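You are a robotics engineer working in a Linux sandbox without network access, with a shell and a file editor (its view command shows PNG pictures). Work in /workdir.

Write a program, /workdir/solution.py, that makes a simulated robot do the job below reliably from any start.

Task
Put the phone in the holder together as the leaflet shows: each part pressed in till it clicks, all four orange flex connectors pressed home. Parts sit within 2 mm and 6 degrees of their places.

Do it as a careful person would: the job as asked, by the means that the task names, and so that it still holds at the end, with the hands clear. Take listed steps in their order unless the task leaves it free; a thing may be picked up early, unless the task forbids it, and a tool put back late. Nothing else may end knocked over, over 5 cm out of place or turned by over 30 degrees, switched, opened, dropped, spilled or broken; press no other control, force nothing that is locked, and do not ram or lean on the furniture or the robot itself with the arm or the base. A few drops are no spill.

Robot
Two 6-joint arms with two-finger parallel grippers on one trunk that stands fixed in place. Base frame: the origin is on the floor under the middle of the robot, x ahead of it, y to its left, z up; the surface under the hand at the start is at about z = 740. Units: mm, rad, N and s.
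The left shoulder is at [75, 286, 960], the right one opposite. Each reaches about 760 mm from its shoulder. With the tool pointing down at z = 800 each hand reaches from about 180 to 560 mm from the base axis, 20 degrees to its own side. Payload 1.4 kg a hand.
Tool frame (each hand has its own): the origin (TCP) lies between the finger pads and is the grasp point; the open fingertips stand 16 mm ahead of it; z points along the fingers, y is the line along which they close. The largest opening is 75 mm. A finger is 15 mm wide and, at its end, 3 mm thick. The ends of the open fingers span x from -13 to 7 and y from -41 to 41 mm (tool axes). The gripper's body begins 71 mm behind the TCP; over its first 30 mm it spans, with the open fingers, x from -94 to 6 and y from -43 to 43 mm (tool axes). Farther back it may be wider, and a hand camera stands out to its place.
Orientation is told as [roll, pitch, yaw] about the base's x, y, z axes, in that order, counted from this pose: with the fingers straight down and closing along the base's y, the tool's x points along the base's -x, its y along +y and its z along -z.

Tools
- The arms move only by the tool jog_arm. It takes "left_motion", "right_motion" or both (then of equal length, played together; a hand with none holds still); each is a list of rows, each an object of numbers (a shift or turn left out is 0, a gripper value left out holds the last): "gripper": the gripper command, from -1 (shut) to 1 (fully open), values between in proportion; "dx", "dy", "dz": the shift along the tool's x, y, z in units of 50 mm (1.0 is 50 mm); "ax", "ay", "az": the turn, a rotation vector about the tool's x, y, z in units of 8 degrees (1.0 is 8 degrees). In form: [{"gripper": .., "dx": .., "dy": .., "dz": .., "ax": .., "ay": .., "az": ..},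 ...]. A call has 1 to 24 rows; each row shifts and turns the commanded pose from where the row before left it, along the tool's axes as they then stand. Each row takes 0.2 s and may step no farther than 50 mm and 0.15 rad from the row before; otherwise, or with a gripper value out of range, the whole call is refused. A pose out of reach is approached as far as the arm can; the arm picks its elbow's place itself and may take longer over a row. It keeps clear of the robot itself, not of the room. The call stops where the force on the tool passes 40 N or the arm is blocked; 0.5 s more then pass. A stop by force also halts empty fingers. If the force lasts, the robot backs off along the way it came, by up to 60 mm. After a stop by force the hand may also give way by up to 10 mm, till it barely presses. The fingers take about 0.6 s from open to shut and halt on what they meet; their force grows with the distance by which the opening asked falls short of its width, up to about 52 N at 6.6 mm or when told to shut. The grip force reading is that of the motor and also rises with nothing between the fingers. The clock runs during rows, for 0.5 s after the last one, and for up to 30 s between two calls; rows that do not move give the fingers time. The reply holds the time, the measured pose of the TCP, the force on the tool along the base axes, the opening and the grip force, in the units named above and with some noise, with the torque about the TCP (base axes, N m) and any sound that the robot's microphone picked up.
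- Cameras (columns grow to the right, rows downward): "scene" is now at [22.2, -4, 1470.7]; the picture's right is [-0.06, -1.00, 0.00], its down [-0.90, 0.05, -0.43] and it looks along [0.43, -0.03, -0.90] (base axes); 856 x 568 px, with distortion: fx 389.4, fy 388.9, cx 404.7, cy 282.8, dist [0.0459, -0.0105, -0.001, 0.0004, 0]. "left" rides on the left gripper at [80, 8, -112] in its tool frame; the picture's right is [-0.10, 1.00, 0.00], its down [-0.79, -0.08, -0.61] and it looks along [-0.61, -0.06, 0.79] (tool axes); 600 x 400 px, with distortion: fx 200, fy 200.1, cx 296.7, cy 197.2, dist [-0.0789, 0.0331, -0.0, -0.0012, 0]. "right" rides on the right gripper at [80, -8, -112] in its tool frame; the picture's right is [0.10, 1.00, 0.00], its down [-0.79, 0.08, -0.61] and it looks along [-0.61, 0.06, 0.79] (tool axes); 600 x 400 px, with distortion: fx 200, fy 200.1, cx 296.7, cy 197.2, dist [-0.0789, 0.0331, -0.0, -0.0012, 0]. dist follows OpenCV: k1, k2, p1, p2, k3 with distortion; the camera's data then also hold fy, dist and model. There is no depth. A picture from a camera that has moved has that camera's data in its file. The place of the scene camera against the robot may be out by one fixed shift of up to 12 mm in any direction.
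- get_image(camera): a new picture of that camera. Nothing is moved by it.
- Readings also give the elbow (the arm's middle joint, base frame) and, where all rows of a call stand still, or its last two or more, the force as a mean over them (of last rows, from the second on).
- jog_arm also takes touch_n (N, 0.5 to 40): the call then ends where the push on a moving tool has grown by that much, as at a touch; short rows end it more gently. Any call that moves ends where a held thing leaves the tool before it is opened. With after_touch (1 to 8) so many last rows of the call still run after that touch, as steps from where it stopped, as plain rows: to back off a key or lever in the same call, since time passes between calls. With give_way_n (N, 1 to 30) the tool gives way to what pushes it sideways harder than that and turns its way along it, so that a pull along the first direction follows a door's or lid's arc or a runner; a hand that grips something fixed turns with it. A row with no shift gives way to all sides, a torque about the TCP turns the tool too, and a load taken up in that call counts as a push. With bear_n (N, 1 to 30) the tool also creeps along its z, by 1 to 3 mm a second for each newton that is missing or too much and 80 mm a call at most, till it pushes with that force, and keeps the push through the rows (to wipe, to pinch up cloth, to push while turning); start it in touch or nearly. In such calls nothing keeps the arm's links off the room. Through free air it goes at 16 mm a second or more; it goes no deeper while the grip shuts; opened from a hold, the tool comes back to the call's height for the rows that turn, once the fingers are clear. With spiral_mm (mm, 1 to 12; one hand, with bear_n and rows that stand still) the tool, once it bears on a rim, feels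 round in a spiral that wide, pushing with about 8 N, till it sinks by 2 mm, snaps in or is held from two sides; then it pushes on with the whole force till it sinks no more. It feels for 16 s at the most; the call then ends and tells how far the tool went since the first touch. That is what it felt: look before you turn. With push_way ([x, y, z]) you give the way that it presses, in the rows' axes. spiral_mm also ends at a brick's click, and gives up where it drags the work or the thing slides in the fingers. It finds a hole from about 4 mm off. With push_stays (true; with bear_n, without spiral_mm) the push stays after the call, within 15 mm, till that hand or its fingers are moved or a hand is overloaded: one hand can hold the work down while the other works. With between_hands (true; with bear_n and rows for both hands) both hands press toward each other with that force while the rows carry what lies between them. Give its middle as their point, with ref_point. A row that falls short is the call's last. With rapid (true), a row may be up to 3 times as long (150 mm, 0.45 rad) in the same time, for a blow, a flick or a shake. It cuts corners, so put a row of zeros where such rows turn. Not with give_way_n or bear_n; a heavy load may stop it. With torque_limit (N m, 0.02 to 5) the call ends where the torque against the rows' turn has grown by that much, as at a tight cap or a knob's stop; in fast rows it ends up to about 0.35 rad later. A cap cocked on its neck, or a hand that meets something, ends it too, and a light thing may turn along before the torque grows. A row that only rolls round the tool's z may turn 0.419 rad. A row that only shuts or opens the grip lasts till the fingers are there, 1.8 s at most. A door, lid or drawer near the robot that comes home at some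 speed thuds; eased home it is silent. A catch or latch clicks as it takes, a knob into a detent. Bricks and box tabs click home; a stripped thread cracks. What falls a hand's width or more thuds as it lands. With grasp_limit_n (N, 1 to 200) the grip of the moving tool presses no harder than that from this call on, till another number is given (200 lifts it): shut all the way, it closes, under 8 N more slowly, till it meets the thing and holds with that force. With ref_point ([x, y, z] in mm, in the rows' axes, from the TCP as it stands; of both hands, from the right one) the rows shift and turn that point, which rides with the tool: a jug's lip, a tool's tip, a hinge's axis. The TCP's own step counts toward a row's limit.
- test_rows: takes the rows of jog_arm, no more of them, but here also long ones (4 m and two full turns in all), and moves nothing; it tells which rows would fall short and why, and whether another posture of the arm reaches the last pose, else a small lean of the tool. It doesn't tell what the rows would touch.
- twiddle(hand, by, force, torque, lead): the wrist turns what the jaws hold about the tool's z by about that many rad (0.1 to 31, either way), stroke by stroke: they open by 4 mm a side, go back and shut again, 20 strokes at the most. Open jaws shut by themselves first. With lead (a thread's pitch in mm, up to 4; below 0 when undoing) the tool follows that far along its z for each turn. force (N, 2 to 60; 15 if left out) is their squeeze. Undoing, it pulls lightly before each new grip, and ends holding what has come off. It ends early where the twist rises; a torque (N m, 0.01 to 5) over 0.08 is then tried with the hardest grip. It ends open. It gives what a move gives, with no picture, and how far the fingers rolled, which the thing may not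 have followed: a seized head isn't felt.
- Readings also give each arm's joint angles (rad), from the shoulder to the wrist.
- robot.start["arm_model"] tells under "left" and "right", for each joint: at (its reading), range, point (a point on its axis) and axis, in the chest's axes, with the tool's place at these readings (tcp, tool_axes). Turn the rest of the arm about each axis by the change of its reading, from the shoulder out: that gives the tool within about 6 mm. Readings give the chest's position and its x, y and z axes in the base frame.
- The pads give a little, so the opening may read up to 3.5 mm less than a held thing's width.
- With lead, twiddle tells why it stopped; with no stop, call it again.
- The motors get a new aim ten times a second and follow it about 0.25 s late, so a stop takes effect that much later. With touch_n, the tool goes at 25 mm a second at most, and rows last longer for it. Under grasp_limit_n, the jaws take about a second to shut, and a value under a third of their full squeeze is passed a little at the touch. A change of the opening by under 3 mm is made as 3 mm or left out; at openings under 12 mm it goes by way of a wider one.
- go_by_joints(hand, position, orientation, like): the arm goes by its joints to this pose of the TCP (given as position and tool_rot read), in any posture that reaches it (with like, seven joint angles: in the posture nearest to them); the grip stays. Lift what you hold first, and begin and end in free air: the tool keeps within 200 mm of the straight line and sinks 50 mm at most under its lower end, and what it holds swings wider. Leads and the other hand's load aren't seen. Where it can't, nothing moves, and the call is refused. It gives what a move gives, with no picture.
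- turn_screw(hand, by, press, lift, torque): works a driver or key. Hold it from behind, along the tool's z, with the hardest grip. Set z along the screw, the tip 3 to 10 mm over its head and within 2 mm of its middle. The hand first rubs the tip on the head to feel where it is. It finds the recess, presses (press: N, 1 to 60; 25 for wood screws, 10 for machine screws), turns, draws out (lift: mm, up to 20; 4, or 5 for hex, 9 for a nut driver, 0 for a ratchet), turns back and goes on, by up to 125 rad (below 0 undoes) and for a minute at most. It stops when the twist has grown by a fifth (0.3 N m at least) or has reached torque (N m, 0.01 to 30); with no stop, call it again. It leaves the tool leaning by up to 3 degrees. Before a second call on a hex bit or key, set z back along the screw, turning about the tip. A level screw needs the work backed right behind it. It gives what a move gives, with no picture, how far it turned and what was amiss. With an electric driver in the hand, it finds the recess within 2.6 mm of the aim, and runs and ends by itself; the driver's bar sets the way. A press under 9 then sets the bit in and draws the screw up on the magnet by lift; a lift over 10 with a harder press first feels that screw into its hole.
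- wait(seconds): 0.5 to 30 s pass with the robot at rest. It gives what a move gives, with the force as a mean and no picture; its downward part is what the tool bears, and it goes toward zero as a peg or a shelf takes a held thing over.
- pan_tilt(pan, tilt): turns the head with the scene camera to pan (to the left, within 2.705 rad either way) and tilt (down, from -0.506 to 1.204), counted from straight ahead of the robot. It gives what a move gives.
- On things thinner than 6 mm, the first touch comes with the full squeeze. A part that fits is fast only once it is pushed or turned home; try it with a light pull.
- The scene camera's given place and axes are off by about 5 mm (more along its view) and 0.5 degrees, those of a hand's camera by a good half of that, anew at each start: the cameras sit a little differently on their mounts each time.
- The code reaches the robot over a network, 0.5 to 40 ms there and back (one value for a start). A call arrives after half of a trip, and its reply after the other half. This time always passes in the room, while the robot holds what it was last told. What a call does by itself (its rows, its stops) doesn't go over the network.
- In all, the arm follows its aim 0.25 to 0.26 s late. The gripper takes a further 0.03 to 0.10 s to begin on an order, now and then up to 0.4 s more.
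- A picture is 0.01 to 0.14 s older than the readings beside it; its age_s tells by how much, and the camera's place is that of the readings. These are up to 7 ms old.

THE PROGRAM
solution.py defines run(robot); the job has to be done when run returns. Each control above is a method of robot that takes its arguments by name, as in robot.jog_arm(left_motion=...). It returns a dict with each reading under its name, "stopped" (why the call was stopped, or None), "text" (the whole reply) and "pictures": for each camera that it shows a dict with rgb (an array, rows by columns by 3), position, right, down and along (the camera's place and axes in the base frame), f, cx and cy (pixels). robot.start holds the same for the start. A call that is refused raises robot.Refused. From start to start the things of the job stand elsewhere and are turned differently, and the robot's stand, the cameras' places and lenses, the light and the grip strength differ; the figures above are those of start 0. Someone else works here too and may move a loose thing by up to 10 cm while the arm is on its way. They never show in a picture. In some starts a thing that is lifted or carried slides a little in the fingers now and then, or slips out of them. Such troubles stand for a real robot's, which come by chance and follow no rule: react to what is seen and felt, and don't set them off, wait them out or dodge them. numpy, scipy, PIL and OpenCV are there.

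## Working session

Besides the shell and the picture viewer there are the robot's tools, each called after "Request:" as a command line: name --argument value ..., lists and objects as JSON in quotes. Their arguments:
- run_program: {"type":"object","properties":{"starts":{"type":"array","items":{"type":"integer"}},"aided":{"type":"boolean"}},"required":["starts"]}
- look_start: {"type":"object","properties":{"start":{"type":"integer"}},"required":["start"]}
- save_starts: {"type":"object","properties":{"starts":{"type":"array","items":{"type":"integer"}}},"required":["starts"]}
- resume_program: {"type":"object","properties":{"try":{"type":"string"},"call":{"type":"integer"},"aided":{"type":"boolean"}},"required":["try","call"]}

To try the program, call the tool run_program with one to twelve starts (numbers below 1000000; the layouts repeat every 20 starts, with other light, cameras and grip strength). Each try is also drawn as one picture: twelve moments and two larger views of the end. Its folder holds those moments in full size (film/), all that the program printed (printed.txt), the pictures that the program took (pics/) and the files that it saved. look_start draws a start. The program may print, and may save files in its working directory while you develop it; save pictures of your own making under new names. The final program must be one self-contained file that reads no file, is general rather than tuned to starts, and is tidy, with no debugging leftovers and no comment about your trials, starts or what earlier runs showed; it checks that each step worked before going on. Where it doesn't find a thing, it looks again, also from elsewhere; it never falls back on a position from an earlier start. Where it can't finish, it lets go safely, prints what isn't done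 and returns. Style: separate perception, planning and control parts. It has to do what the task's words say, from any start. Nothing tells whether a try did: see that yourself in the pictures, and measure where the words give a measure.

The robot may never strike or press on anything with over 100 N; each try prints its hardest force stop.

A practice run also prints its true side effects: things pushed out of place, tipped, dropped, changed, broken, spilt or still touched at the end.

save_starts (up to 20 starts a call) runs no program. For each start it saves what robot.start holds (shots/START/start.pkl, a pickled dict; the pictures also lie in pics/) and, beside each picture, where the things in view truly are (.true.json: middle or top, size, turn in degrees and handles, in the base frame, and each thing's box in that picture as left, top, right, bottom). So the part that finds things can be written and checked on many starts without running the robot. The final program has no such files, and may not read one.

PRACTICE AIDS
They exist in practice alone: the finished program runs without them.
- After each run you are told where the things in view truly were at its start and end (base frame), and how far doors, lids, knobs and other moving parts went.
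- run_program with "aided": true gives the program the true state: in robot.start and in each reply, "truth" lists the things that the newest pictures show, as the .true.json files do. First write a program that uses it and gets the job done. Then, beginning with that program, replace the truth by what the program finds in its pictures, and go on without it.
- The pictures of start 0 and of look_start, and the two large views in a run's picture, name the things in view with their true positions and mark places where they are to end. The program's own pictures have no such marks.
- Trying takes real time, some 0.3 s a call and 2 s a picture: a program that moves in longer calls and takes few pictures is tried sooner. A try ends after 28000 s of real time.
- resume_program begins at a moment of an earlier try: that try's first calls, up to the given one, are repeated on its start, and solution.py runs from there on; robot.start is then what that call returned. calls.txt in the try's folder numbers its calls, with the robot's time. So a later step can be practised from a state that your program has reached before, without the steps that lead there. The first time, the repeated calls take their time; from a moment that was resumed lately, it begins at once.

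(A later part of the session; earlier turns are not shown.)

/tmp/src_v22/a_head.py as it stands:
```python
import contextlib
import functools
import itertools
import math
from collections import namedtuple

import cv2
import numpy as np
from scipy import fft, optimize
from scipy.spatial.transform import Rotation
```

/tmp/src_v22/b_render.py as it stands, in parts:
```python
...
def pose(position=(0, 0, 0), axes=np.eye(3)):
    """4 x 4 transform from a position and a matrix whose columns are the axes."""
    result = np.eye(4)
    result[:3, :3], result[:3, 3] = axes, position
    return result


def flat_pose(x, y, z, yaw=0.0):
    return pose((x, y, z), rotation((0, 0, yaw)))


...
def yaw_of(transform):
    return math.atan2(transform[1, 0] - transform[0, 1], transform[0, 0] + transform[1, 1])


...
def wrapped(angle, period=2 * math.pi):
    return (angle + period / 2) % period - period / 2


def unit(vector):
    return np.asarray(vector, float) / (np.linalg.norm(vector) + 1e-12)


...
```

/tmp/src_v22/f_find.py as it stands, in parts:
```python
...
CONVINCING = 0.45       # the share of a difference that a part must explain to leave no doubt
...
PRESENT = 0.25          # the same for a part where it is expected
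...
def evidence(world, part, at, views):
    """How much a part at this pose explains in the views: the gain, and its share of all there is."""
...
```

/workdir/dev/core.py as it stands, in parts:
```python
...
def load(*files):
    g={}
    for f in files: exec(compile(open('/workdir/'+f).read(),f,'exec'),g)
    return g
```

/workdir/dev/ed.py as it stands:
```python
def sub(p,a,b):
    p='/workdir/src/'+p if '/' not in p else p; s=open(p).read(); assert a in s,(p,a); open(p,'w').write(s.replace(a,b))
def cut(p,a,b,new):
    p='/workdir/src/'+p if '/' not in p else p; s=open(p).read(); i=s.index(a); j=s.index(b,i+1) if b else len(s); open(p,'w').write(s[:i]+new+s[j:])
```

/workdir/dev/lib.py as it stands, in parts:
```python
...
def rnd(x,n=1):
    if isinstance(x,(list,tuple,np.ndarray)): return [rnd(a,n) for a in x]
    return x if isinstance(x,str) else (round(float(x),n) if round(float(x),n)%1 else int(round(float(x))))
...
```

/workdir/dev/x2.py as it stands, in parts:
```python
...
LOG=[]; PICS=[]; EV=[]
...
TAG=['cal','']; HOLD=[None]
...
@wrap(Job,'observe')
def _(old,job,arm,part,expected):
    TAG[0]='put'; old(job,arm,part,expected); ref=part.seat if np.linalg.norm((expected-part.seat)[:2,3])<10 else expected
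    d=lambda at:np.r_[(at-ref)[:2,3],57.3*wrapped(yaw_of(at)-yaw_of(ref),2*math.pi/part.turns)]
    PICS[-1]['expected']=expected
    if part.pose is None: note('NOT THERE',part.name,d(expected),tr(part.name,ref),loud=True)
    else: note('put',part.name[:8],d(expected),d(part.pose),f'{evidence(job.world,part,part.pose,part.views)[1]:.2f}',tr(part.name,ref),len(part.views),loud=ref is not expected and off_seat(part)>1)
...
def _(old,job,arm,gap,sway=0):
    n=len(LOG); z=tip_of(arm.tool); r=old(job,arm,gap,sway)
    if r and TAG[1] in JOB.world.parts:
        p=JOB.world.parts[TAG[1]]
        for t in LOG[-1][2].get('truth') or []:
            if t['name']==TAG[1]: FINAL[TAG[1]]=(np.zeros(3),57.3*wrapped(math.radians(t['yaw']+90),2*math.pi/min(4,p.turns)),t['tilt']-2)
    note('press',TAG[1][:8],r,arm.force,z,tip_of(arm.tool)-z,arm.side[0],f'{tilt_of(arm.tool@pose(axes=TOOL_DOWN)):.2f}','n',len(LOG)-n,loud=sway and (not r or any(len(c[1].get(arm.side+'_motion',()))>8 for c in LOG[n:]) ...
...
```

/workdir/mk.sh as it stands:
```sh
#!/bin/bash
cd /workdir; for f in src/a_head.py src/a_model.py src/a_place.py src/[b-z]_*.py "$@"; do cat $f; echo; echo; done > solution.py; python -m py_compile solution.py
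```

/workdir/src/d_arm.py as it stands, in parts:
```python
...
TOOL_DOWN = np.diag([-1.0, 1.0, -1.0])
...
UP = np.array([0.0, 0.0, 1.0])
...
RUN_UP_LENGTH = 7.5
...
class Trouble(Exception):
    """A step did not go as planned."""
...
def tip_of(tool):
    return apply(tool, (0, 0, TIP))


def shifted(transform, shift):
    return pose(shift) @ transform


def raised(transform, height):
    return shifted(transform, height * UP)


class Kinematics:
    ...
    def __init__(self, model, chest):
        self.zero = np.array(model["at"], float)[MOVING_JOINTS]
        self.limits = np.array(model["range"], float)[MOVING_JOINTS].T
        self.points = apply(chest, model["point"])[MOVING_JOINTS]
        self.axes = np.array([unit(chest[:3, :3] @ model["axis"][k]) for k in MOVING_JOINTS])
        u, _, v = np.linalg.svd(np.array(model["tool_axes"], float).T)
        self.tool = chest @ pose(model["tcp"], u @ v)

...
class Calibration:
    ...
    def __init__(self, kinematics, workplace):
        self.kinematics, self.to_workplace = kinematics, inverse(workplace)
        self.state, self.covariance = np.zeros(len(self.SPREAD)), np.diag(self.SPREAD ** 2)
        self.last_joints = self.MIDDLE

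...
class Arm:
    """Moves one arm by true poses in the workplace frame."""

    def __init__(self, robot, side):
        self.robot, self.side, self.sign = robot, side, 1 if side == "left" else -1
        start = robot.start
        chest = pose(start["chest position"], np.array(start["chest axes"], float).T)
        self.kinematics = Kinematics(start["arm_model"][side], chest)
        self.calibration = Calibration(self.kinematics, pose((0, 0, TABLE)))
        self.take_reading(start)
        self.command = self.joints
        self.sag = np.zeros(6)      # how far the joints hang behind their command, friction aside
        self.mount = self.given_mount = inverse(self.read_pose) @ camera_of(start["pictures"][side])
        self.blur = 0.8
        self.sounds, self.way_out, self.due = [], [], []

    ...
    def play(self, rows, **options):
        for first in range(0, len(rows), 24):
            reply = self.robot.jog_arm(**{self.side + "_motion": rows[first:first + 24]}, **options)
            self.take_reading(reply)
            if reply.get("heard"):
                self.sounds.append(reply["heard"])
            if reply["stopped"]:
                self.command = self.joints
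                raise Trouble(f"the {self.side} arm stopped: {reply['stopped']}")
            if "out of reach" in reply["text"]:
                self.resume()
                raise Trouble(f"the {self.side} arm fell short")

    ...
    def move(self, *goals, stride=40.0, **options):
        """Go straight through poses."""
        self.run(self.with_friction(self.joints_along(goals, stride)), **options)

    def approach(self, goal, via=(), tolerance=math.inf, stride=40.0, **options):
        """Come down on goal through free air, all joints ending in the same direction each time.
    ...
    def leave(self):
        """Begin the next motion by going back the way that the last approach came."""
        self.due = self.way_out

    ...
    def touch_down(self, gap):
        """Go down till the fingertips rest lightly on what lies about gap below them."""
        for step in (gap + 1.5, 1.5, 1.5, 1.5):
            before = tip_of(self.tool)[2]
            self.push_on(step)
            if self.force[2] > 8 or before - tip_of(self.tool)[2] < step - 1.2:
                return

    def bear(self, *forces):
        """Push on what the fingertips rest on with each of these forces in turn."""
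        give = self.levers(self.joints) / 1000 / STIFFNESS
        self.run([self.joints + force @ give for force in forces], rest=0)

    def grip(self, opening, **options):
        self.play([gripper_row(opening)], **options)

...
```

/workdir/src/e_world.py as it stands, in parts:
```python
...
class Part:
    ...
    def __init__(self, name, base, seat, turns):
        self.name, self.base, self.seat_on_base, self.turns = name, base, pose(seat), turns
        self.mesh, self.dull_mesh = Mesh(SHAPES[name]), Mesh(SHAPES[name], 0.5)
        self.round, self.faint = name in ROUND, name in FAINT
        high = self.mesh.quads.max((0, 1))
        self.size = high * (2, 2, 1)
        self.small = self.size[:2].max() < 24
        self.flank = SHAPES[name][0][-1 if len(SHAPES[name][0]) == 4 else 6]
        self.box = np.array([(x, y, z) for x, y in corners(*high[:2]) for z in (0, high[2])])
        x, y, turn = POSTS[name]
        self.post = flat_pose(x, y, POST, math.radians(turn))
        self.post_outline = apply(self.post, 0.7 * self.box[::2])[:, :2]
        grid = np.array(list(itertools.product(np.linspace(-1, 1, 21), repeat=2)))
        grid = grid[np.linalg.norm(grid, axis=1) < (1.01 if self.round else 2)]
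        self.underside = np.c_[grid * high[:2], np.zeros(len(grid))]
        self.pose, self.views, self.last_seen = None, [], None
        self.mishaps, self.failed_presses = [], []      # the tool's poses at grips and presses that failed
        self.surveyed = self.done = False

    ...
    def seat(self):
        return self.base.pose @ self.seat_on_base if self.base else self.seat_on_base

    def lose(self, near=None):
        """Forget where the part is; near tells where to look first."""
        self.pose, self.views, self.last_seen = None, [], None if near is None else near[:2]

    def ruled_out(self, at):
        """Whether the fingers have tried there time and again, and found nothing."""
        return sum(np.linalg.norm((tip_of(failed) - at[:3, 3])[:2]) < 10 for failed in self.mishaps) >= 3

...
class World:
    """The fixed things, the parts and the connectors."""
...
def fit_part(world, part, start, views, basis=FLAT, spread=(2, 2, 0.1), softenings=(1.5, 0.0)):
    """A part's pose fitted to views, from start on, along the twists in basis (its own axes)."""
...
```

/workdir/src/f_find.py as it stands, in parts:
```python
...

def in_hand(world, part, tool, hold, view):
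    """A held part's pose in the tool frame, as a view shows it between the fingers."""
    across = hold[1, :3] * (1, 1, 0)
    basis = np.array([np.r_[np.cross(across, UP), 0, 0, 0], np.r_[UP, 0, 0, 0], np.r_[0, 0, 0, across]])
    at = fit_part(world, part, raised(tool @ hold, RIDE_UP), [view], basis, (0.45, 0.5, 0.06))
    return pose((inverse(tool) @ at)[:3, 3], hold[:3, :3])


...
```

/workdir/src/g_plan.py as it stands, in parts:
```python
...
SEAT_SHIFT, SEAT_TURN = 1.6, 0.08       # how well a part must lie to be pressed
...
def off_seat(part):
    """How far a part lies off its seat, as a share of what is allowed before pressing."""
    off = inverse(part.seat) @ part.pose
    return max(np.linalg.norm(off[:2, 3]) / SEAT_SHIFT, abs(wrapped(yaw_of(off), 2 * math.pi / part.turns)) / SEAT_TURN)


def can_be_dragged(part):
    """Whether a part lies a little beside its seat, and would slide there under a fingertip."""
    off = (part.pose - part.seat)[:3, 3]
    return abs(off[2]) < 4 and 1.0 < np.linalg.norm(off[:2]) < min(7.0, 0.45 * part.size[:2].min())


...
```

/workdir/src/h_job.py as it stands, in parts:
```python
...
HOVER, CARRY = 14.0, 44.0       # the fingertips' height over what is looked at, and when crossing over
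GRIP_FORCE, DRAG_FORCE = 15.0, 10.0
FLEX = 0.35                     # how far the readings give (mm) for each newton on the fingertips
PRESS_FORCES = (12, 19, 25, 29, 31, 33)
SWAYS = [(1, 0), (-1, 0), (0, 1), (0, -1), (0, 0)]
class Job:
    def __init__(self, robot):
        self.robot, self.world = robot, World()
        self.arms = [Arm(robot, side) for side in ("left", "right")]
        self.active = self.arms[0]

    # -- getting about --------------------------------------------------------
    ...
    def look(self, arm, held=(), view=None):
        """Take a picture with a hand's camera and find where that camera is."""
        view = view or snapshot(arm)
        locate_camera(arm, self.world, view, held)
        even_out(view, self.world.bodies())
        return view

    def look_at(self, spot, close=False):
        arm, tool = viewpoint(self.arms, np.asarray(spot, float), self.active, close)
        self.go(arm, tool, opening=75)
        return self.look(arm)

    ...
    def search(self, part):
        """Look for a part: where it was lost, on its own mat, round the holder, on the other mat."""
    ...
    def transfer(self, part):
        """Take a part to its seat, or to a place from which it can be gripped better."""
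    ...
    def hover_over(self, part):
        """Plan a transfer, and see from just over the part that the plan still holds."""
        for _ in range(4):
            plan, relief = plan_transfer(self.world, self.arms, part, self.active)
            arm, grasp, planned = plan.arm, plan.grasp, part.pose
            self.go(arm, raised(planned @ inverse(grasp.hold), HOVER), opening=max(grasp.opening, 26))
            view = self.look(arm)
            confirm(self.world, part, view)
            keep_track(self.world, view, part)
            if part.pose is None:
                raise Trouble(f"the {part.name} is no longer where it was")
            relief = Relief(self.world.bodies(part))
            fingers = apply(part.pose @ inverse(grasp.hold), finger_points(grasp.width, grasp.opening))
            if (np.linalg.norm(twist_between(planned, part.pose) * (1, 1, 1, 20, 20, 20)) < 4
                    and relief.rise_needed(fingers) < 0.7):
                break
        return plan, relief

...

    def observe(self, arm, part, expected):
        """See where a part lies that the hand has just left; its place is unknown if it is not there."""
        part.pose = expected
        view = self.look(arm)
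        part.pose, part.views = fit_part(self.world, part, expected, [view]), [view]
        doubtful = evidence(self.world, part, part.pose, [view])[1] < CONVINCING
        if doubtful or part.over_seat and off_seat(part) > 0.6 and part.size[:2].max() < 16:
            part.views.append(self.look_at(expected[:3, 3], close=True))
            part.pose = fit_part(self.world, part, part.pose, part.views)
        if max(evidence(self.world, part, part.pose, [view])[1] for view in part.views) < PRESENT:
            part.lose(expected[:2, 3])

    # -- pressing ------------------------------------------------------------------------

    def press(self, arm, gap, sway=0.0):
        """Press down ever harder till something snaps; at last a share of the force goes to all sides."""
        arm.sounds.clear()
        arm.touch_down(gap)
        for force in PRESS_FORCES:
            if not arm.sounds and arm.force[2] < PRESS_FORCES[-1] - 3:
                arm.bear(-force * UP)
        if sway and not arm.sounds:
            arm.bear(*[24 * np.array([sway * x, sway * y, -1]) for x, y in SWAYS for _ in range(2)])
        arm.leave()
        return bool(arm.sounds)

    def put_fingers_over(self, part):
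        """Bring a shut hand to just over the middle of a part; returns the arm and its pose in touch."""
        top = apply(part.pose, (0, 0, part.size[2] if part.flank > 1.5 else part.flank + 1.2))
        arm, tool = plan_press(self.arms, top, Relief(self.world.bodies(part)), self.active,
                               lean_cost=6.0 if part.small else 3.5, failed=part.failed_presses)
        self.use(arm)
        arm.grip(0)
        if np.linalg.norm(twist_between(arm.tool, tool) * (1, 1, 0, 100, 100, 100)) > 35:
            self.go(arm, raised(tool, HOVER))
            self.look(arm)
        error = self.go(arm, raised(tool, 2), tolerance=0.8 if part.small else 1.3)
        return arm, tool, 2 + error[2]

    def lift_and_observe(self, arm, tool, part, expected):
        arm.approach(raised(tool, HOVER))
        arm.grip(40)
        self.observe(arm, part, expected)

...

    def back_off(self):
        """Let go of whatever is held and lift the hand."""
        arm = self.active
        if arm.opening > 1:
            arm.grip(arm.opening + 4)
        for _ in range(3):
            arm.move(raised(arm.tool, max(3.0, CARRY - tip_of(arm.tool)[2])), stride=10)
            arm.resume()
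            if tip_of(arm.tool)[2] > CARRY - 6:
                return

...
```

```bash
cd /workdir/dev; cat > r1.py <<'E'
from lib import *
# release scatter: part's true motion at the release call vs hand's jump, drop, opening
rows=[]
for r in sorted(sum([glob.glob(f'/workdir/runs/{p}*/log.pkl') for p in sys.argv[1:]],[])):
    run=r.split('/')[3]; LOG,PICS=pickle.load(open(r,'rb'))
    for k,P in enumerate(PICS):
        if 'expected' not in P: continue
        name=P['tag'][1]; j=k
        while j>0 and PICS[j].get('hold') is None and k-j<3: j-=1
        if PICS[j].get('hold') is None or PICS[j]['tag'][1]!=name: continue
        s=PICS[j]['side']
        c=[i for i in range(PICS[j]['call'],PICS[j+1]['call']) if LOG[i][0]=='jog_arm' and any('gripper' in x for x in LOG[i][1].get(s+'_motion',[]))]
        if not c: continue
        i=c[0]; a,b=LOG[i-1][2],LOG[i][2]
        if LOG[i-1][0]!='jog_arm': continue
        tp=lambda o:tip_of(pose(o[s+'_position'],Rotation.from_euler('xyz',o[s+'_tool_rot']).as_matrix()@TOOL_DOWN))
        tt=lambda o:next((t for t in o.get('truth',[]) if t['name']==name),None)
        ta,tb,tc=tt(a),tt(b),tt(LOG[i+1][2])
        nxt=PICS[k+1]['parts'].get(name) if k+1<len(PICS) else None
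        if not(ta and tb and tc): continue
        ax=Rotation.from_euler('xyz',a[s+'_tool_rot']).as_matrix()@TOOL_DOWN; Y=ax[:2,1]; X=np.array([Y[1],-Y[0]])
        d=np.array(tb['centre'],float)-ta['centre']; d2=np.array(tc['centre'],float)-tb['centre']; jump=tp(b)-tp(a)
        rows.append((run[:3],name,d[:2]@X,d[:2]@Y,-d[2],jump[:2]@X,jump[:2]@Y,b[s+'_gripper_width']-a[s+'_gripper_width'],tb['yaw']-ta['yaw'],np.linalg.norm(d2[:2]),i-PICS[j]['call']))
for g in sorted({r[0] for r in rows}):
    R=np.array([r[2:] for r in rows if r[0]==g]); print(g,len(R),'rms dx dy',R[:,:2].std(0).round(2),'mean',R[:,:2].mean(0).round(2),'drop',R[:,2].mean().round(1),'jump',R[:,3:5].std(0).round(2),'yaw',R[:,6].std().round(1),'later',(R[:,7]>1.1).mean().round(2),'tries',R[:,8].mean().round(1))
R=np.array([r[2:] for r in rows])
for lo,hi in ((-1,1.5),(1.5,2.5),(2.5,3.5),(3.5,4.5),(4.5,9)):
    m=(R[:,2]>lo)&(R[:,2]<=hi); print('drop',lo,hi,m.sum(),np.sqrt((R[m,:2]**2).mean(0)).round(2),R[m,6].std().round(1))
for lo,hi in ((0,6),(6,9),(9,30)):
    m=(R[:,5]>lo)&(R[:,5]<=hi); print('open',lo,hi,m.sum(),np.sqrt((R[m,:2]**2).mean(0)).round(2),R[m,6].std().round(1))
print('corr',np.polyfit(R[:,3],R[:,0],1).round(2),np.polyfit(R[:,4],R[:,1],1).round(2))
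for n in sorted({r[1] for r in rows}):
    Q=np.array([r[2:] for r in rows if r[1]==n]); print(n[:10].ljust(10),len(Q),np.sqrt((Q[:,:2]**2).mean(0)).round(1),'drop',Q[:,2].mean().round(1),'yaw',Q[:,6].std().round(1))
for r in rows:
    if np.hypot(r[2],r[3])>2.1: print(r[0],r[1][:10],rnd(list(r[2:])))
E
python r1.py 021 023 032
```

```text
021 73 rms dx dy [0.63 0.56] mean [-0.11 -0.14] drop 2.2 jump [0.59 0.55] yaw 1.1 later 0.0 tries 2.8
023 102 rms dx dy [0.72 0.78] mean [-0.12 -0.06] drop 2.5 jump [0.61 0.73] yaw 1.2 later 0.01 tries 3.2
032 135 rms dx dy [0.83 0.81] mean [ 0.07 -0.  ] drop 3.2 jump [0.74 0.54] yaw 0.6 later 0.0 tries 3.0
drop -1 1.5 80 [0.39 0.4 ] 1.0
drop 1.5 2.5 77 [0.69 0.77] 1.4
drop 2.5 3.5 53 [0.86 0.84] 0.3
drop 3.5 4.5 48 [0.86 0.74] 0.6
drop 4.5 9 51 [1.02 1.  ] 1.0
open 0 6 241 [0.76 0.73] 0.9
open 6 9 68 [0.74 0.82] 1.1
open 9 30 1 [1.   0.01] 0.0
corr [ 0.16 -0.06] [ 0.18 -0.05]
brass shie 20 [0.8 0.6] drop 2.4 yaw 0.7
camera cov 18 [0.7 1. ] drop 4.4 yaw 1.0
copper shi 21 [0.6 0.7] drop 1.4 yaw 0.5
earphone j 18 [1.2 0.9] drop 2.5 yaw 0.0
earpiece   21 [0.8 0.7] drop 2.2 yaw 1.7
light sens 21 [0.6 0.7] drop 3.2 yaw 1.6
logic boar 19 [1.2 1. ] drop 5.3 yaw 0.2
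loudspeake 17 [0.5 0.5] drop 2.6 yaw 0.9
main camer 18 [0.3 0.2] drop 1.0 yaw 0.2
port board 21 [0.6 0.8] drop 3.0 yaw 0.8
pouch batt 16 [0.6 0.4] drop 1.4 yaw 0.2
selfie cam 24 [0.9 0.6] drop 3.5 yaw 1.0
speaker co 17 [0.5 0.9] drop 3.5 yaw 0.2
tin shield 20 [0.7 0.9] drop 2.2 yaw 0.6
vibration  19 [0.9 0.9] drop 2.7 yaw 1.7
wide-angle 20 [0.6 0.7] drop 2.0 yaw 0.3
021 light sens [-2, 0.9, 3, -0.4, -0.3, 7, 0, 0, 1]
023 tin shield [2.1, 1.9, 3, 1.7, 1.9, 5.2, 0, 0, 1]
023 earphone j [0, -3, 2, -0.7, -1.1, 6.8, 0, 0, 6]
032 port board [1, 2, 6, -0.5, 0.8, 5.1, 1, 0, 4]
032 camera cov [-2.1, -0.9, 5, 0.1, -0.4, 5.1, 0, 0, 1]
032 logic boar [-2.1, -0.9, 6, 0.3, 0.5, 4.8, 0, 0, 5]
032 vibration  [1, 2, 3, 0.4, 0.7, 5, 0, 1, 3]
032 logic boar [-2, -1, 7, 0.3, 0.6, 5, 0, 0, 6]
032 vibration  [1, 2, 5, 0, 0.1, 4.9, 1, 0, 2]
032 earphone j [-2, -1, 3, 1, 0.3, 5, 0, 0, 4]
032 earpiece [-2, -0.9, 3, -0.3, -0.5, 8, 0, 0, 7]
032 earpiece [-1, -2, 3, 0.2, -0.8, 7.1, 0, 0, 2]
032 brass shie [-1.1, 2, 5, 1.7, 1.2, 4.8, 0, 0, 2]
```

```bash
cd /workdir/runs; python3 - <<'E'
import re,glob,numpy as np,collections
D=collections.defaultdict(list)
for f in sorted(glob.glob('02[13]*/notes.txt')+glob.glob('032*/notes.txt')):
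    prev=''
    for l in open(f):
        m=re.search(r' put (.{3,8}?) +\[(.*?)\] \[(.*?)\] \S+ T\[(.*?)\] y(\S+)',l)
        if m and ' held ' in prev:
            e=[float(x) for x in m[3].split()]; t=[float(x) for x in m[4].split()]
            if np.hypot(*e[:2])<6: D[m[1]].append((f[:3],e,t,float(m[5])))
        prev=l
for k,v in D.items(): print(k.ljust(9),' '.join(f"{'|' if i and v[i-1][0]!=r and r=='032' else ''}{np.hypot(*e[:2]):.1f}" for i,(r,e,t,y) in enumerate(v)),' yawmax',max(abs(x[3]) for x in v))
E
```

```text
light se  0.3 0.4 0.3 0.0 0.4 0.7 0.3 0.3 0.1 0.6 0.4 0.1 0.4 |0.4 0.0 1.0 0.5 0.3 0.2 0.1 0.4  yawmax 7.0
selfie c  0.3 0.5 0.4 0.4 0.2 0.5 0.8 0.4 0.2 0.1 0.3 0.5 0.3 0.3 0.5 0.4 |0.3 0.4 0.2 0.2 0.5 0.5 0.6 0.3  yawmax 4.0
earpiece  0.4 0.4 0.8 0.3 0.7 0.5 0.6 0.7 0.3 0.6 4.5 0.6 |0.5 0.4 0.6 0.3 0.6 0.5 0.8 0.2  yawmax 8.0
logic bo  0.1 0.5 0.7 0.3 0.3 0.6 0.1 0.2 0.0 0.3 |0.1 0.5 0.4 0.6 0.5 0.5 0.6 2.4  yawmax 1.0
tin shie  0.6 0.4 0.8 0.5 3.6 0.3 0.3 0.7 0.4 0.8 0.5 |0.3 0.4 0.7 0.7 0.4 0.7 2.0 0.3 0.3  yawmax 2.0
copper s  0.2 0.4 0.8 0.5 0.4 0.6 0.5 0.4 0.4 0.5 0.5 |2.3 0.6 0.4 0.4 0.1 0.6 0.5 0.4 0.8 0.5  yawmax 2.0
wide-ang  0.4 0.4 0.2 0.5 0.2 0.1 0.4 0.2 2.3 3.1 0.4 0.4 |0.9 0.7 0.2 0.4 0.3 0.4 0.4 0.2  yawmax 1.0
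main cam  0.6 0.8 0.2 0.3 0.5 0.2 0.4 0.0 0.6 0.1 |0.9 0.2 0.6 0.2 0.1 0.3 0.4 0.1  yawmax 1.0
port boa  0.4 0.2 0.7 0.6 0.2 0.3 0.1 0.3 3.0 0.3 0.1 0.5 0.2 |0.4 0.2 0.1 0.7 0.5 0.5 0.4 0.4  yawmax 2.0
brass sh  0.3 0.3 0.5 0.2 0.1 0.2 0.7 0.3 5.6 1.7 3.3 0.6 |0.6 0.5 0.4 0.5 0.8 0.1 0.1 0.6  yawmax 2.0
vibratio  0.7 0.6 2.0 0.2 0.4 0.5 2.6 0.8 0.5 0.6 |0.7 0.7 0.6 0.5 0.9 0.6 0.9 0.9  yawmax 35.0
earphone  0.4 0.3 0.1 0.8 0.3 0.7 0.1 0.6 |0.7 0.4 0.8 1.1 0.7 0.4 0.6 0.4  yawmax 1.0
loudspea  0.5 0.1 0.4 0.4 0.2 1.9 0.4 0.3 0.4 |0.7 0.2 0.2 0.4 0.4 0.4 0.5 0.3  yawmax 3.0
pouch ba  0.8 1.1 1.4 0.8 0.2 0.4 0.8 0.6 |0.5 1.1 0.4 1.3 1.0 1.1 1.2 0.7  yawmax 1.0
speaker   0.8 0.7 0.2 0.6 0.7 0.7 0.4 0.4 |1.2 0.7 0.5 0.4 0.8 0.9 0.6 2.6  yawmax 2.0
camera c  0.3 0.6 0.8 0.9 0.2 0.4 0.3 0.7 |0.8 1.9 0.2 0.2 0.4 0.3 0.1 0.3 0.3  yawmax 4.0
```

```bash
cd /workdir/dev; cat > m1.py <<'E'
from lib import *
for r in sorted(glob.glob('/workdir/runs/0[123]*/log.pkl')):
    run=r.split('/')[3]
    if run<'014': continue
    try: LOG,PICS=pickle.load(open(r,'rb')); O=np.r_[LOG[-1][2]['origin'],740]
    except Exception: continue
    last={}; out=[]
    for i,(n,kw,o) in enumerate(LOG):
        if n=='get_image' and i==0: print(o.keys())
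        for t in o.get('truth') or []:
            if t['name'] in('round cell','contact plate') or 'connector' in t['name']: continue
            c=np.array(t['centre'],float)-O; p=last.get(t['name'])
            if p is not None and np.linalg.norm((c-p)[:2])>8 and abs(p[1])>100 and abs(c[1])>95 and c[2]<16 and p[2]<16: out.append(f"c{i+1} {t['name'][:6]} {rnd(p)}->{rnd(c)} t{t['tilt']}")
            last[t['name']]=c
    if out: print(run,'; '.join(out))
print([ (n,list(o.keys())) for n,kw,o in LOG if n=='get_image'][1])
E
python m1.py
```

```text
017_start103 c74 earpie [-117, 287, 5]->[-82, 333, 5] t0
021_start102 c142 main c [-26, 272, 5]->[-14, 273, 5] t0; c171 earpie [-53, 281, 5]->[-75, 273, 5] t0
021_start104 c297 loudsp [-69, -184, 5]->[-82, -254, 5] t0
029_start121 c159 earpho [-115, -241, 5]->[-99, -294, 5] t0
032_start212 c223 loudsp [-43, -165, 8]->[-32, -193, 5] t0
032_start214 c278 loudsp [-17, -186, 5]->[-11, -267, 5] t0
032_start216 c224 earpho [-27, -224, 5]->[-104, -214, 5] t0
('get_image', ['stopped', 'taken', 'truth'])
```

```bash
cd /workdir/dev && cat > /tmp/e1.py <<'E'
import sys; sys.path.insert(0,'/workdir/dev')
from ed import *
sub('a_head.py','import math\n','import math\nimport re\n')
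sub('d_arm.py','''    def __init__(self, robot, side):
        self.robot, self.side, self.sign = robot, side, 1 if side == "left" else -1
''','''    def __init__(self, robot, side, sounds):
        self.robot, self.sounds = robot, sounds
        self.side, self.sign = side, 1 if side == "left" else -1
''')
sub('d_arm.py','self.sounds, self.way_out, self.due = [], [], []','self.way_out, self.due = [], []')
sub('d_arm.py','''            if reply.get("heard"):
                self.sounds.append(reply["heard"])
''','''            self.sounds += re.findall("snap|click|pop", str(reply.get("heard")))
''')
sub('h_job.py','''        self.robot, self.world = robot, World()
        self.arms = [Arm(robot, side) for side in ("left", "right")]
        self.active = self.arms[0]
''','''        self.robot, self.world, self.sounds = robot, World(), []
        self.arms = [Arm(robot, side, self.sounds) for side in ("left", "right")]
        self.active = self.arms[0]

    @property
    def latched(self):
        """Whether the part at hand was heard to click home, and not to pop out again."""
        return bool(self.sounds) and self.sounds[-1] != "pop"
''')
cut('h_job.py','    def observe(self','    # -- pressing','''    def observe(self, arm, part, *expected):
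        """See where a part lies that the hand has just left; its place is unknown if it is not there."""
        part.pose = expected[0]
        view = self.look(arm)
        part.pose, part.views = best_fit(self.world, part, expected, view), [view]
        doubtful = evidence(self.world, part, part.pose, [view])[1] < CONVINCING
        if doubtful or part.over_seat and off_seat(part) > 0.6 and part.size[:2].max() < 16:
            part.views.append(self.look_at(part.pose[:3, 3], close=True))
            part.pose = fit_part(self.world, part, part.pose, part.views)
        if max(evidence(self.world, part, part.pose, [view])[1] for view in part.views) < PRESENT:
            part.lose(expected[0][:2, 3])

''')
sub('f_find.py','def in_hand(','''def best_fit(world, part, guesses, view):
    """The pose that explains a view best, among those fitted from each of the guesses on."""
    fits = [fit_part(world, part, guess, [view]) for guess in guesses]
    return max(fits, key=lambda at: evidence(world, part, at, [view])[0])


def in_hand(''')
cut('h_job.py','    def press(self','    def put_fingers_over','''    def press(self, arm, gap, sway=0.0):
        """Press down ever harder till something clicks; at last a share of the force goes to all sides."""
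        arm.touch_down(gap)
        for force in PRESS_FORCES:
            if not self.latched and arm.force[2] < PRESS_FORCES[-1] - 3:
                arm.bear(-force * UP)
        if sway and not self.latched:
            arm.bear(*[24 * np.array([sway * x, sway * y, -1]) for x, y in SWAYS for _ in range(2)])
        arm.leave()

''')
cut('h_job.py','    def lift_and_observe','    def back_off','''    def lift_off(self, arm, tool, part, *expected):
        """Take the fingers off a part and, unless it has clicked home, see where it lies."""
        arm.approach(raised(tool, HOVER))
        if not self.latched:
            arm.grip(40)
            self.observe(arm, part, *expected)

    def press_home(self, part):
        arm, tool, gap = self.put_fingers_over(part)
        part.presses.append(tool)
        self.press(arm, gap, 0.2)
        self.lift_off(arm, tool, part, part.pose)

    def drag(self, part):
        """Slide a part towards its seat under the shut fingers."""
        way = (part.seat - part.pose)[:3, 3] * (1, 1, 0)
        arm, tool, gap = self.put_fingers_over(part)
        arm.touch_down(gap)
        arm.bear(-DRAG_FORCE * UP)
        start = tip_of(arm.tool)
        for pull in np.arange(0.1, 1.0, 0.04) * DRAG_FORCE:
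            arm.bear(pull * unit(way) - DRAG_FORCE * UP)
            moved = (tip_of(arm.tool) - start) @ unit(way) - PLAY - pull * FLEX
            if moved > np.linalg.norm(way) or arm.force[2] < 0 or self.latched:
                break
        arm.bear(-DRAG_FORCE * UP)
        arm.move(raised(arm.tool, RUN_UP_LENGTH))
        self.lift_off(arm, tool, part, *[shifted(part.pose, share * way) for share in (1, 0.5, 0)])

    def fit_in(self, part):
        """Bring a part to its seat and press it home, starting over from wherever it gets to."""
        failure, transfers, presses, drags = None, 0, 0, 0
        self.sounds.clear()
        for _ in range(30):
            try:
                if part.pose is None:
                    self.search(part)
                elif presses < (1 if self.sounds else 3) and off_seat(part) < 1 + 0.2 * max(0, transfers - 2):
                    presses += 1
                    self.press_home(part)
                elif drags + (part.flank > 1.5) < transfers and can_be_dragged(part):
                    drags, presses = drags + 1, 0
                    self.drag(part)
                else:
                    transfers, presses = transfers + 1, 0
                    self.transfer(part)
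            except Trouble as trouble:
                failure = trouble
                self.back_off()
            if self.latched:
                part.settle_in()
                return
        raise failure or Trouble(f"the {part.name} does not click home")

''')
sub('h_job.py','failed=part.failed_presses','failed=part.presses')
sub('h_job.py','FLEX = 0.35                     # how far the readings give (mm) for each newton on the fingertips','PLAY, FLEX = 1.0, 0.35          # how far the readings move while the fingertips stay: at once, and per newton')
sub('h_job.py','''        for _ in range(4):
            along, relief''','''        self.sounds.clear()
        for _ in range(4):
            along, relief''')
sub('e_world.py','''self.mishaps, self.failed_presses = [], []      # the tool's poses at grips and presses that failed''','''self.mishaps, self.presses = [], []     # the tool's poses at the grips that failed, and at all presses''')
sub('e_world.py','''    def ruled_out''','''    def settle_in(self):
        """Note that the part has clicked home."""
        at = self.pose if self.pose is not None and self.over_seat else self.seat
        self.pose, self.done = flat_pose(*at[:2, 3], self.seat[2, 3], yaw_of(at)), True

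    def ruled_out''')
sub('g_plan.py','''    return max(np.linalg.norm(off[:2, 3]) / SEAT_SHIFT, abs(wrapped(yaw_of(off), 2 * math.pi / part.turns)) / SEAT_TURN)''','''    turn = abs(wrapped(yaw_of(off), 2 * math.pi / part.turns))
    swing = turn * np.linalg.norm(part.size[:2]) / 2
    return max(np.linalg.norm(off[:2, 3]) / SEAT_SHIFT, turn / SEAT_TURN, swing / SEAT_SHIFT)''')
X='/workdir/dev/x2.py'
sub(X,"""def _(old,job,arm,part,expected):
    TAG[0]='put'; old(job,arm,part,expected); ref""","""def _(old,job,arm,part,*expected):
    TAG[0]='put'; old(job,arm,part,*expected); expected=expected[0]; ref""")
sub(X,"r=old(job,arm,gap,sway)","old(job,arm,gap,sway); r=job.latched")
E
python /tmp/e1.py; cd ..; cat src/b_render.py src/c_align.py
```

```text
# ---------------------------------------------------------------------------
# Geometry
# ---------------------------------------------------------------------------

def rotation(vector):
    """Rotation matrix of a rotation vector."""
    return cv2.Rodrigues(np.asarray(vector, float))[0]


def rotation_vector(matrix):
    return Rotation.from_matrix(matrix).as_rotvec()


def pose(position=(0, 0, 0), axes=np.eye(3)):
    """4 x 4 transform from a position and a matrix whose columns are the axes."""
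    result = np.eye(4)
    result[:3, :3], result[:3, 3] = axes, position
    return result


def flat_pose(x, y, z, yaw=0.0):
    return pose((x, y, z), rotation((0, 0, yaw)))


def inverse(transform):
    return pose(-transform[:3, :3].T @ transform[:3, 3], transform[:3, :3].T)


def apply(transform, points):
    return np.asarray(points, float) @ transform[:3, :3].T + transform[:3, 3]


def nudged(transform, twist):
    """The pose shifted by twist[:3] and turned by twist[3:] about its origin (outer axes)."""
    return pose(transform[:3, 3] + twist[:3], rotation(twist[3:]) @ transform[:3, :3])


def twist_between(start, end):
    """The twist that nudges the pose start into the pose end."""
    return np.r_[end[:3, 3] - start[:3, 3], rotation_vector(end[:3, :3] @ start[:3, :3].T)]


def yaw_of(transform):
    return math.atan2(transform[1, 0] - transform[0, 1], transform[0, 0] + transform[1, 1])


def tilt_of(transform):
    return math.acos(min(1.0, transform[2, 2]))


def wrapped(angle, period=2 * math.pi):
    return (angle + period / 2) % period - period / 2


def unit(vector):
    return np.asarray(vector, float) / (np.linalg.norm(vector) + 1e-12)


def outline(x0, x1, y0, y1, radius=0.0):
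    """Counter-clockwise corners of a rectangle, rounded by radius."""
    if not radius:
        return np.array([(x1, y1), (x0, y1), (x0, y0), (x1, y0)], float)
    radius = min(max(radius, 0.01), (x1 - x0) / 2, (y1 - y0) / 2)
    angles = (np.arange(4) + 0.5) * math.pi / 8
    centres = outline(x0 + radius, x1 - radius, y0 + radius, y1 - radius)
    return np.concatenate([
        centre + radius * np.c_[np.cos(angles + k * math.pi / 2), np.sin(angles + k * math.pi / 2)]
        for k, centre in enumerate(centres)])


# ---------------------------------------------------------------------------
# Perception: drawing the models as a camera would see them
# ---------------------------------------------------------------------------

PIXEL_TRUST = 0.3       # neighbouring pixels do not tell independent things
TONE_MIX = np.float32(120 * (np.eye(3) - 0.5 / 3))


class Mesh:
    """Coloured quadrilaterals, built from slabs.

    A slab is (colour, x0, x1, y0, y1, z0, z1[, corner radius[, wall]]), or
    (colour, corners, z0, z1) for any convex outline.  A wall makes it a fence.
    """

    def __init__(self, slabs, shine=1.0):
        quads, colours = [], []
        for colour, *size in slabs:
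            top = np.array(PALETTE[colour], float) * (shine if colour in SHINY else 1)
            for quad, is_side in self._faces(size):
                quads.append(quad)
                colours.append(top * SIDE_SHADE.get(colour, 0.36) if is_side else top)
        self.quads = np.array(quads, float)
        self.colours = np.array(colours)
        diagonals = self.quads[:, 2:] - self.quads[:, :2]
        self.normals = np.cross(diagonals[:, 0], diagonals[:, 1])
        self.levels = self.quads[:, :, 2].mean(1)

    @staticmethod
    def _faces(size):
        hole = None
        if len(size) == 3:
            rim, z0, z1 = np.array(size[0], float), size[1], size[2]
        else:
            x0, x1, y0, y1, z0, z1, radius, wall = (*size, 0, 0)[:8]
            rim = outline(x0, x1, y0, y1, radius)
            if wall:
                hole = outline(x0 + wall, x1 - wall, y0 + wall, y1 - wall,
                               max(radius - wall, 0.01) if radius else 0)
        count = len(rim)
        heights = np.linspace(z0, z1, math.ceil((z1 - z0) / 1.5) + 1) if z1 > z0 else []
        for loop in [rim] if hole is None else [rim, hole[::-1]]:
            for a, b in zip(loop, np.roll(loop, -1, 0)):
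                for low, high in zip(heights, heights[1:]):
                    yield [(*a, low), (*b, low), (*b, high), (*a, high)], True
        if hole is None:
            for k in range(1, count - 1, 2):
                fan = (0, k, k + 1, min(k + 2, count - 1))
                yield [(*rim[i], z1) for i in fan], False
                if z1 > z0:
                    yield [(*rim[i], z0) for i in fan[::-1]], False
        else:
            for k in range(count):
                yield [(*p, z1) for p in (rim[k - 1], rim[k], hole[k], hole[k - 1])], False


Body = namedtuple("Body", "mesh pose")


def clip_near(quad, near=15.0):
    """The piece of a polygon (camera axes) that lies in front of the camera."""
    kept = []
    for a, b in zip(quad, np.roll(quad, -1, 0)):
        if a[2] >= near:
            kept.append(a)
        if (a[2] >= near) != (b[2] >= near):
            kept.append(a + (b - a) * (near - a[2]) / (b[2] - a[2]))
    return np.array(kept)


def draw(lens, camera, window, bodies, marked=(), overlay=(), fine=4):
    """Picture of the bodies in a window (left, top, right, bottom) of an ideal camera.

    Faces are painted from the lowest up, then the overlay (colour, points in camera
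    axes).  The fourth channel tells how much of each pixel the marked bodies cover.
    """
    left, top, right, bottom = window
    canvas = np.empty(((bottom - top) * fine, (right - left) * fine, 4), np.uint8)
    cv2.rectangle(canvas, (0, 0), canvas.shape[1::-1], (*PALETTE["sheet"], 0), -1)
    quads, colours, levels = [np.zeros((0, 4, 3))], [np.zeros((0, 4))], [np.zeros(0)]
    for body, mark in [(b, 0) for b in bodies] + [(b, 255) for b in marked]:
        mesh = body.mesh
        to_body = inverse(body.pose) @ camera
        facing = np.einsum("ij,ij->i", mesh.normals, to_body[:3, 3] - mesh.quads[:, 0]) > 0
        quads.append((mesh.quads[facing] - to_body[:3, 3]) @ to_body[:3, :3])
        colours.append(np.c_[mesh.colours[facing], np.full(facing.sum(), mark)])
        leaning = 20.0 * (body.pose[2, 2] < 0.995)
        levels.append(mesh.levels[facing] * np.sign(to_body[2, 3]) + body.pose[2, 3] + leaning)
    quads, colours, levels = map(np.concatenate, (quads, colours, levels))

    def to_canvas(points):
        pixels = (lens.project(points) - (left - 0.5, top - 0.5)) * fine - 0.5
        return np.rint(pixels * 16).astype(np.int32)

    ahead = quads[:, :, 2] >= 15.0
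    whole = ahead.all(1)
    corners = to_canvas(np.where(whole[:, None, None], quads, 1.0))
    inside = ((corners.max(1) >= 0) & (corners.min(1) <= np.array(canvas.shape[1::-1]) * 16)).all(1)
    shown = np.flatnonzero(np.where(whole, inside, ahead.any(1)))
    colours = colours.tolist()
    for k in shown[np.argsort(levels[shown].round(3), kind="stable")]:
        polygon = corners[k] if whole[k] else to_canvas(clip_near(quads[k]))
        cv2.fillConvexPoly(canvas, polygon, colours[k], cv2.LINE_8, 4)
    for colour, points in overlay:
        cv2.fillConvexPoly(canvas, cv2.convexHull(to_canvas(points)), (*PALETTE[colour], 0), cv2.LINE_8, 4)
    small = cv2.resize(canvas, (right - left, bottom - top), interpolation=cv2.INTER_AREA)
    return small.astype(np.float32)


class Lens:
    """An ideal pinhole camera; blur is the width of its edges in pixels."""

    def __init__(self, f, centre, size, blur):
        self.f, self.centre, self.size, self.blur = f, np.array(centre, float), size, blur

    def reduced(self, factor):
        size = (self.size[0] // factor, self.size[1] // factor)
        return Lens(self.f / factor, (self.centre + 0.5) / factor - 0.5, size, max(self.blur / factor, 0.3))

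    def project(self, points):
        return points[..., :2] / np.maximum(points[..., 2:], 1e-3) * self.f + self.centre

    def rays(self, pixels):
        plane = (np.asarray(pixels, float) - self.centre) / self.f
        return np.concatenate([plane, np.ones_like(plane[..., :1])], -1)

    def window(self, points, margin):
        """Window round points (camera axes), or None where they are out of view."""
        if (points[:, 2] < 20).any():
            return None
        pixels = self.project(points)
        low = np.maximum(np.floor(pixels.min(0) - margin), 0)
        high = np.minimum(np.ceil(pixels.max(0) + margin), self.size)
        return tuple(int(v) for v in (*low, *high)) if (high - low > 7).all() else None


def straighten(picture, rows=None, blur=0.8):
    """The top rows of a picture without distortion: its lens, its pixels and which are valid."""
    height, width = picture["rgb"].shape[:2]
    lens = Lens(float(picture["f"]), (picture["cx"], picture["cy"]), (width, rows or height), blur)
    ideal = np.array([[lens.f, 0, lens.centre[0]], [0, lens.f, lens.centre[1]], [0, 0, 1]])
    real = ideal.copy()
    real[1, 1] = picture.get("fy", lens.f)
    across, down = cv2.initUndistortRectifyMap(
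        real, np.array(picture.get("dist", np.zeros(5)), float), None, ideal, lens.size, cv2.CV_32FC1)
    image = cv2.remap(np.float32(picture["rgb"]), across, down, cv2.INTER_CUBIC,
                      borderMode=cv2.BORDER_REPLICATE)
    return lens, image, np.float32((across > 1) & (across < width - 2) & (down > 1) & (down < height - 2))


def camera_of(picture):
    """The pose that the robot gives for a picture's camera, in its base frame."""
    u, _, v = np.linalg.svd(np.array([picture["right"], picture["down"], picture["along"]], float).T)
    return pose(picture["position"], u @ v)


def finger_faces(opening, mount):
    """The fingers as an overlay for a camera mounted at that pose in the tool frame."""
    faces, to_camera = [], inverse(mount)
    camera_side = math.copysign(1, mount[1, 3])
    for side in (-camera_side, camera_side):
        rings = np.array([[(xn, inner, zn), (xf, inner, zf), (xf, far, zf), (xn, near, zn)]
                          for xn, zn, xf, zf, inner, near, far in FINGER])
        rings[..., 1] = side * (rings[..., 1] + opening / 2)
        rings = apply(to_camera, rings)
        faces += [("finger", rings[k:k + 2].reshape(-1, 3)) for k in range(len(rings) - 1)]
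        if side * mount[1, 3] < opening / 2:
            faces += [("pad", rings[k:k + 2, :2].reshape(-1, 3)) for k in range(len(rings) - 1)]
    return faces


def smooth(image, sigma):
    return cv2.GaussianBlur(image, (0, 0), sigma, borderType=cv2.BORDER_REPLICATE)


def crop(image, window):
    return image[window[1]:window[3], window[0]:window[2]]


def tones(image):
    """Colours on a log scale with brightness played down, so that shadows count for little."""
    return cv2.transform(cv2.log(np.maximum(image, 0) + np.float32(20)), TONE_MIX)


def compare(seen, drawn, usable, span):
    """Match a drawing to a picture, letting brightness and contrast vary over span pixels.

    Returns the residual, the local contrast factor and a robust weight.
    """
    weight = usable[..., None]
    total = smooth(usable, span)[..., None] + 1e-4
    seen = seen - smooth(seen * weight, span) / total
    drawn = drawn - smooth(drawn * weight, span) / total
    channels = np.ones((1, 3), np.float32)
    shared = smooth(cv2.transform(seen * drawn, channels) * usable, span)
    own = smooth(cv2.transform(drawn * drawn, channels) * usable, span)
    contrast = np.clip((shared + 30.0) / (own + 30.0), 0.0, 2.5)
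    residual = seen - contrast[..., None] * drawn
    misfit = smooth(cv2.transform(residual * residual, channels) * usable, 0.5 * span)
    return residual, contrast, usable / (misfit + 40.0)
class View:
    """A straightened picture with its camera's pose in the workplace frame."""

    def __init__(self, lens, image, valid, camera, fingers=()):
        self.lens, self.image, self.valid, self.camera, self.fingers = lens, image, valid, camera, fingers
        self.whole = (0, 0, *lens.size)

    def reduced(self, factor):
        lens = self.lens.reduced(factor)
        rows, columns = lens.size[1] * factor, lens.size[0] * factor
        image, valid = (cv2.resize(layer[:rows, :columns], lens.size, interpolation=cv2.INTER_AREA)
                        for layer in (self.image, self.valid))
        return View(lens, image, np.float32(valid > 0.99), self.camera, self.fingers)

    def pixels(self, points):
        return self.lens.project(apply(inverse(self.camera), points))

    def on_plane(self, pixels, plane):
        """Where the rays through pixels meet the xy plane of the pose plane."""
        rays = self.lens.rays(pixels) @ self.camera[:3, :3].T
        normal, eye = plane[:3, 2], self.camera[:3, 3]
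        slope = rays @ normal
        reach = (plane[:3, 3] - eye) @ normal / np.where(np.abs(slope) < 0.05, -0.05, slope)
        return eye + rays * np.clip(reach, 20.0, 1500.0)[..., None]

    def window(self, points, margin):
        return self.lens.window(apply(inverse(self.camera), points), margin)

    def clear_of_fingers(self, margin):
        """Mask of the valid pixels that lie at least margin pixels off the fingers."""
        clear = np.ones(self.valid.shape, np.uint8)
        for _, points in self.fingers:
            cv2.fillConvexPoly(clear, cv2.convexHull(np.int32(self.lens.project(points) * 16)), 0, cv2.LINE_8, 4)
        return self.valid * cv2.erode(clear, np.ones((2 * margin + 1,) * 2, np.uint8))

    def over(self, x0, x1, y0, y1):
        """Mask of the pixels that look at this rectangle of the table."""
        width, height = self.lens.size
        spots = self.on_plane(np.dstack(np.meshgrid(np.arange(width), np.arange(height))), pose())
        x, y, z = np.moveaxis(spots, -1, 0)
        return np.float32((x > x0) & (x < x1) & (y > y0) & (y < y1) & (np.abs(z) < 1))

    def seen(self, window, soften=0.0):
        return tones(smooth(crop(self.image, window), soften) if soften else crop(self.image, window))

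    def drawn(self, window, bodies, marked=(), soften=0.0):
        """What a window should show, and the marked bodies' share of each of its pixels."""
        drawing = draw(self.lens, self.camera, window, bodies, marked, self.fingers)
        drawing = smooth(drawing, math.hypot(self.lens.blur, soften))
        return tones(drawing[..., :3]), drawing[..., 3] / 255


def camera_pull(view, bodies, usable, soften, span, cell):
    """Normal equations for the twist of the camera that makes the drawing match the picture."""
    drawn = view.drawn(view.whole, bodies, soften=soften)[0]
    residual, contrast, weight = compare(view.seen(view.whole, soften), drawn, usable, span)
    across = cv2.Scharr(drawn, -1, 1, 0, scale=1 / 32)
    down = cv2.Scharr(drawn, -1, 0, 1, scale=1 / 32)
    channels = np.ones((1, 3), np.float32)
    rows, columns = usable.shape[0] // cell, usable.shape[1] // cell

    def pooled(a, b, factor):
        product = (cv2.transform(a * b, channels) * factor)[:rows * cell, :columns * cell]
        return cv2.resize(product, (columns, rows), interpolation=cv2.INTER_AREA).ravel()

    once = weight * contrast * (cell * cell * PIXEL_TRUST)
    twice = once * contrast
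    uu, uv, vv = pooled(across, across, twice), pooled(across, down, twice), pooled(down, down, twice)
    ru, rv = pooled(across, residual, once), pooled(down, residual, once)
    cells = np.flatnonzero(uu + vv > 1e-4)
    pixels = np.c_[cells % columns, cells // columns] * cell + (cell - 1) / 2
    arms = view.on_plane(pixels, pose((0, 0, POST))) - view.camera[:3, 3]
    axes = view.camera[:3, :3]
    local = arms @ axes
    flows = []
    for k in (0, 1):
        shift = (axes[:, k] - np.outer(local[:, k] / local[:, 2], axes[:, 2])) * view.lens.f / local[:, 2:]
        flows.append(np.c_[shift, np.cross(arms, shift)])
    ju, jv = flows
    mixed = (ju.T * uv[cells]) @ jv
    matrix = (ju.T * uu[cells]) @ ju + mixed + mixed.T + (jv.T * vv[cells]) @ jv
    return matrix, ju.T @ ru[cells] + jv.T @ rv[cells]


def track(view, bodies, doubt, factors):
    """Move the view's camera till the bodies are drawn where the picture shows them.

    doubt is the covariance of the camera's pose beforehand, factors the reductions of the
    picture to work through.  Returns the information matrix that the picture gives.
    """
    start, stiffness = view.camera, np.linalg.inv(doubt)
    for factor in factors:
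        small = view.reduced(factor)
        usable = small.clear_of_fingers(2 if factor == 1 else 1) * small.over(*WORKPLACE)
        for _ in range(4 if factor == 1 else 6):
            matrix, force = camera_pull(small, bodies, usable, 0.9 * (factor > 1), 4, max(4 // factor, 1))
            step = np.linalg.solve(matrix + stiffness, force - stiffness @ twist_between(start, small.camera))
            view.camera = small.camera = nudged(small.camera, step)
            if np.linalg.norm(step * LEVER) < 0.12 * factor ** 1.5:
                break
    return matrix


def fit(residuals, start, steps, spread, rounds=5, centre=None):
    """Gauss-Newton fit of a few numbers to pictures.

    residuals(values) lists, for each picture, (seen, drawn, usable, span).  The values are
    expected within spread of centre.  Returns the values and their covariance.
    """
    values, steps = np.array(start, float), np.asarray(steps, float)
    centre = values.copy() if centre is None else centre
    stiffness = np.diag(np.asarray(spread, float) ** -2.0)
    for _ in range(rounds):
        matrix, force = stiffness.copy(), stiffness @ (centre - values)
        shifted = [[residuals(values + sign * step) for sign in (1, -1)] for step in np.diag(steps)]
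        for k, (seen, drawn, usable, span) in enumerate(residuals(values)):
            residual, contrast, weight = compare(seen, drawn, usable, span)
            root = np.sqrt(weight * PIXEL_TRUST)[..., None]
            slopes = np.array([((plus[k][1] - minus[k][1]) * (root * contrast[..., None])).ravel()
                               for plus, minus in shifted]) / (2 * steps[:, None])
            matrix += slopes @ slopes.T
            force += slopes @ (residual * root).ravel()
        change = np.linalg.solve(matrix, force)
        values += change / max(1.0, np.abs(change / steps).max() / 5)
        if np.abs(change / steps).max() < 0.1:
            break
    return values, np.linalg.inv(matrix)
```

```bash
cd /workdir; grep -h " flap " runs/032*/notes.txt | awk '{$1=$2=$3="";print}' | sed 's/T .*t[0-9N].* /T /' | sort | uniq -c; grep -l "left the tool" runs/0[123]*/notes.txt | tr '\n' ' '; grep -h "press .*\(display\|fingerpr\|port con\|battery\)" runs/032*/notes.txt | awk '{print $(NF-11), $NF}' | tr '\n' ' ' | cut -c1-600; ./mk.sh; python - <<'E'
import ast,re,collections
s=open('/workdir/solution.py').read(); t=ast.parse(s)
names=collections.Counter(re.findall(r'[A-Za-z_]\w*',s))
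for n in ast.walk(t):
    if isinstance(n,(ast.FunctionDef,ast.ClassDef)) and names[n.name]<2: print('unused def',n.name)
    if isinstance(n,ast.Name) and isinstance(n.ctx,ast.Store) and names[n.id]<2: print('unused',n.id)
    if isinstance(n,ast.Attribute) and isinstance(n.ctx,ast.Store) and names[n.attr]<2: print('unused attr',n.attr)
    if isinstance(n,ast.keyword) and n.arg and names[n.arg]<2: print('kw once',n.arg,end='; ')
print()
for i,l in enumerate(s.split('\n')):
    if len(l)>120: print(i,len(l),l.strip()[:60])
print(len(s.split('\n')))
E
```

```text
      8    flap battery 0.0 T?
      3    flap display 0.0 T?
      5    flap display 0.2 T?
      5    flap fingerpr 0.0 T?
      3    flap fingerpr 0.2 T?
      8    flap port con 0.0 T?
runs/021_start107/notes.txt runs/032_start239/notes.txt 0.6 7 -1.5 7 -1.6 6 -0.5 6 -1.4 7 -2.4 7 -1.9 7 -0.6 7 -0.6 7 0.3 7 -1.1 7 -0.8 7 -1.3 7 -1.4 7 0.9 7 -2.4 7 -2.9 7 1.9 7 0.1 7 -2.3 7 -0.3 7 -2.3 7 1.1 7 -1.5 7 -0.6 7 1.9 7 0 7 2.8 7 -1.5 7 -1.4 7 -0.1 7 -1.3 7 
kw once maxsize; kw once borderMode; kw once borderType; kw once kind; kw once indexing; kw once keepdims; kw once integrality; kw once constraints; kw once repeat; 
1051 135 yield view.seen(window, soften), view.drawn(window, bodies, 
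1359 122 at = None if part.over_seat else settle(world, part, relief,
1597 121 second = best_transfer(arms, rest, firm, seat_targets(part, 
2002
```

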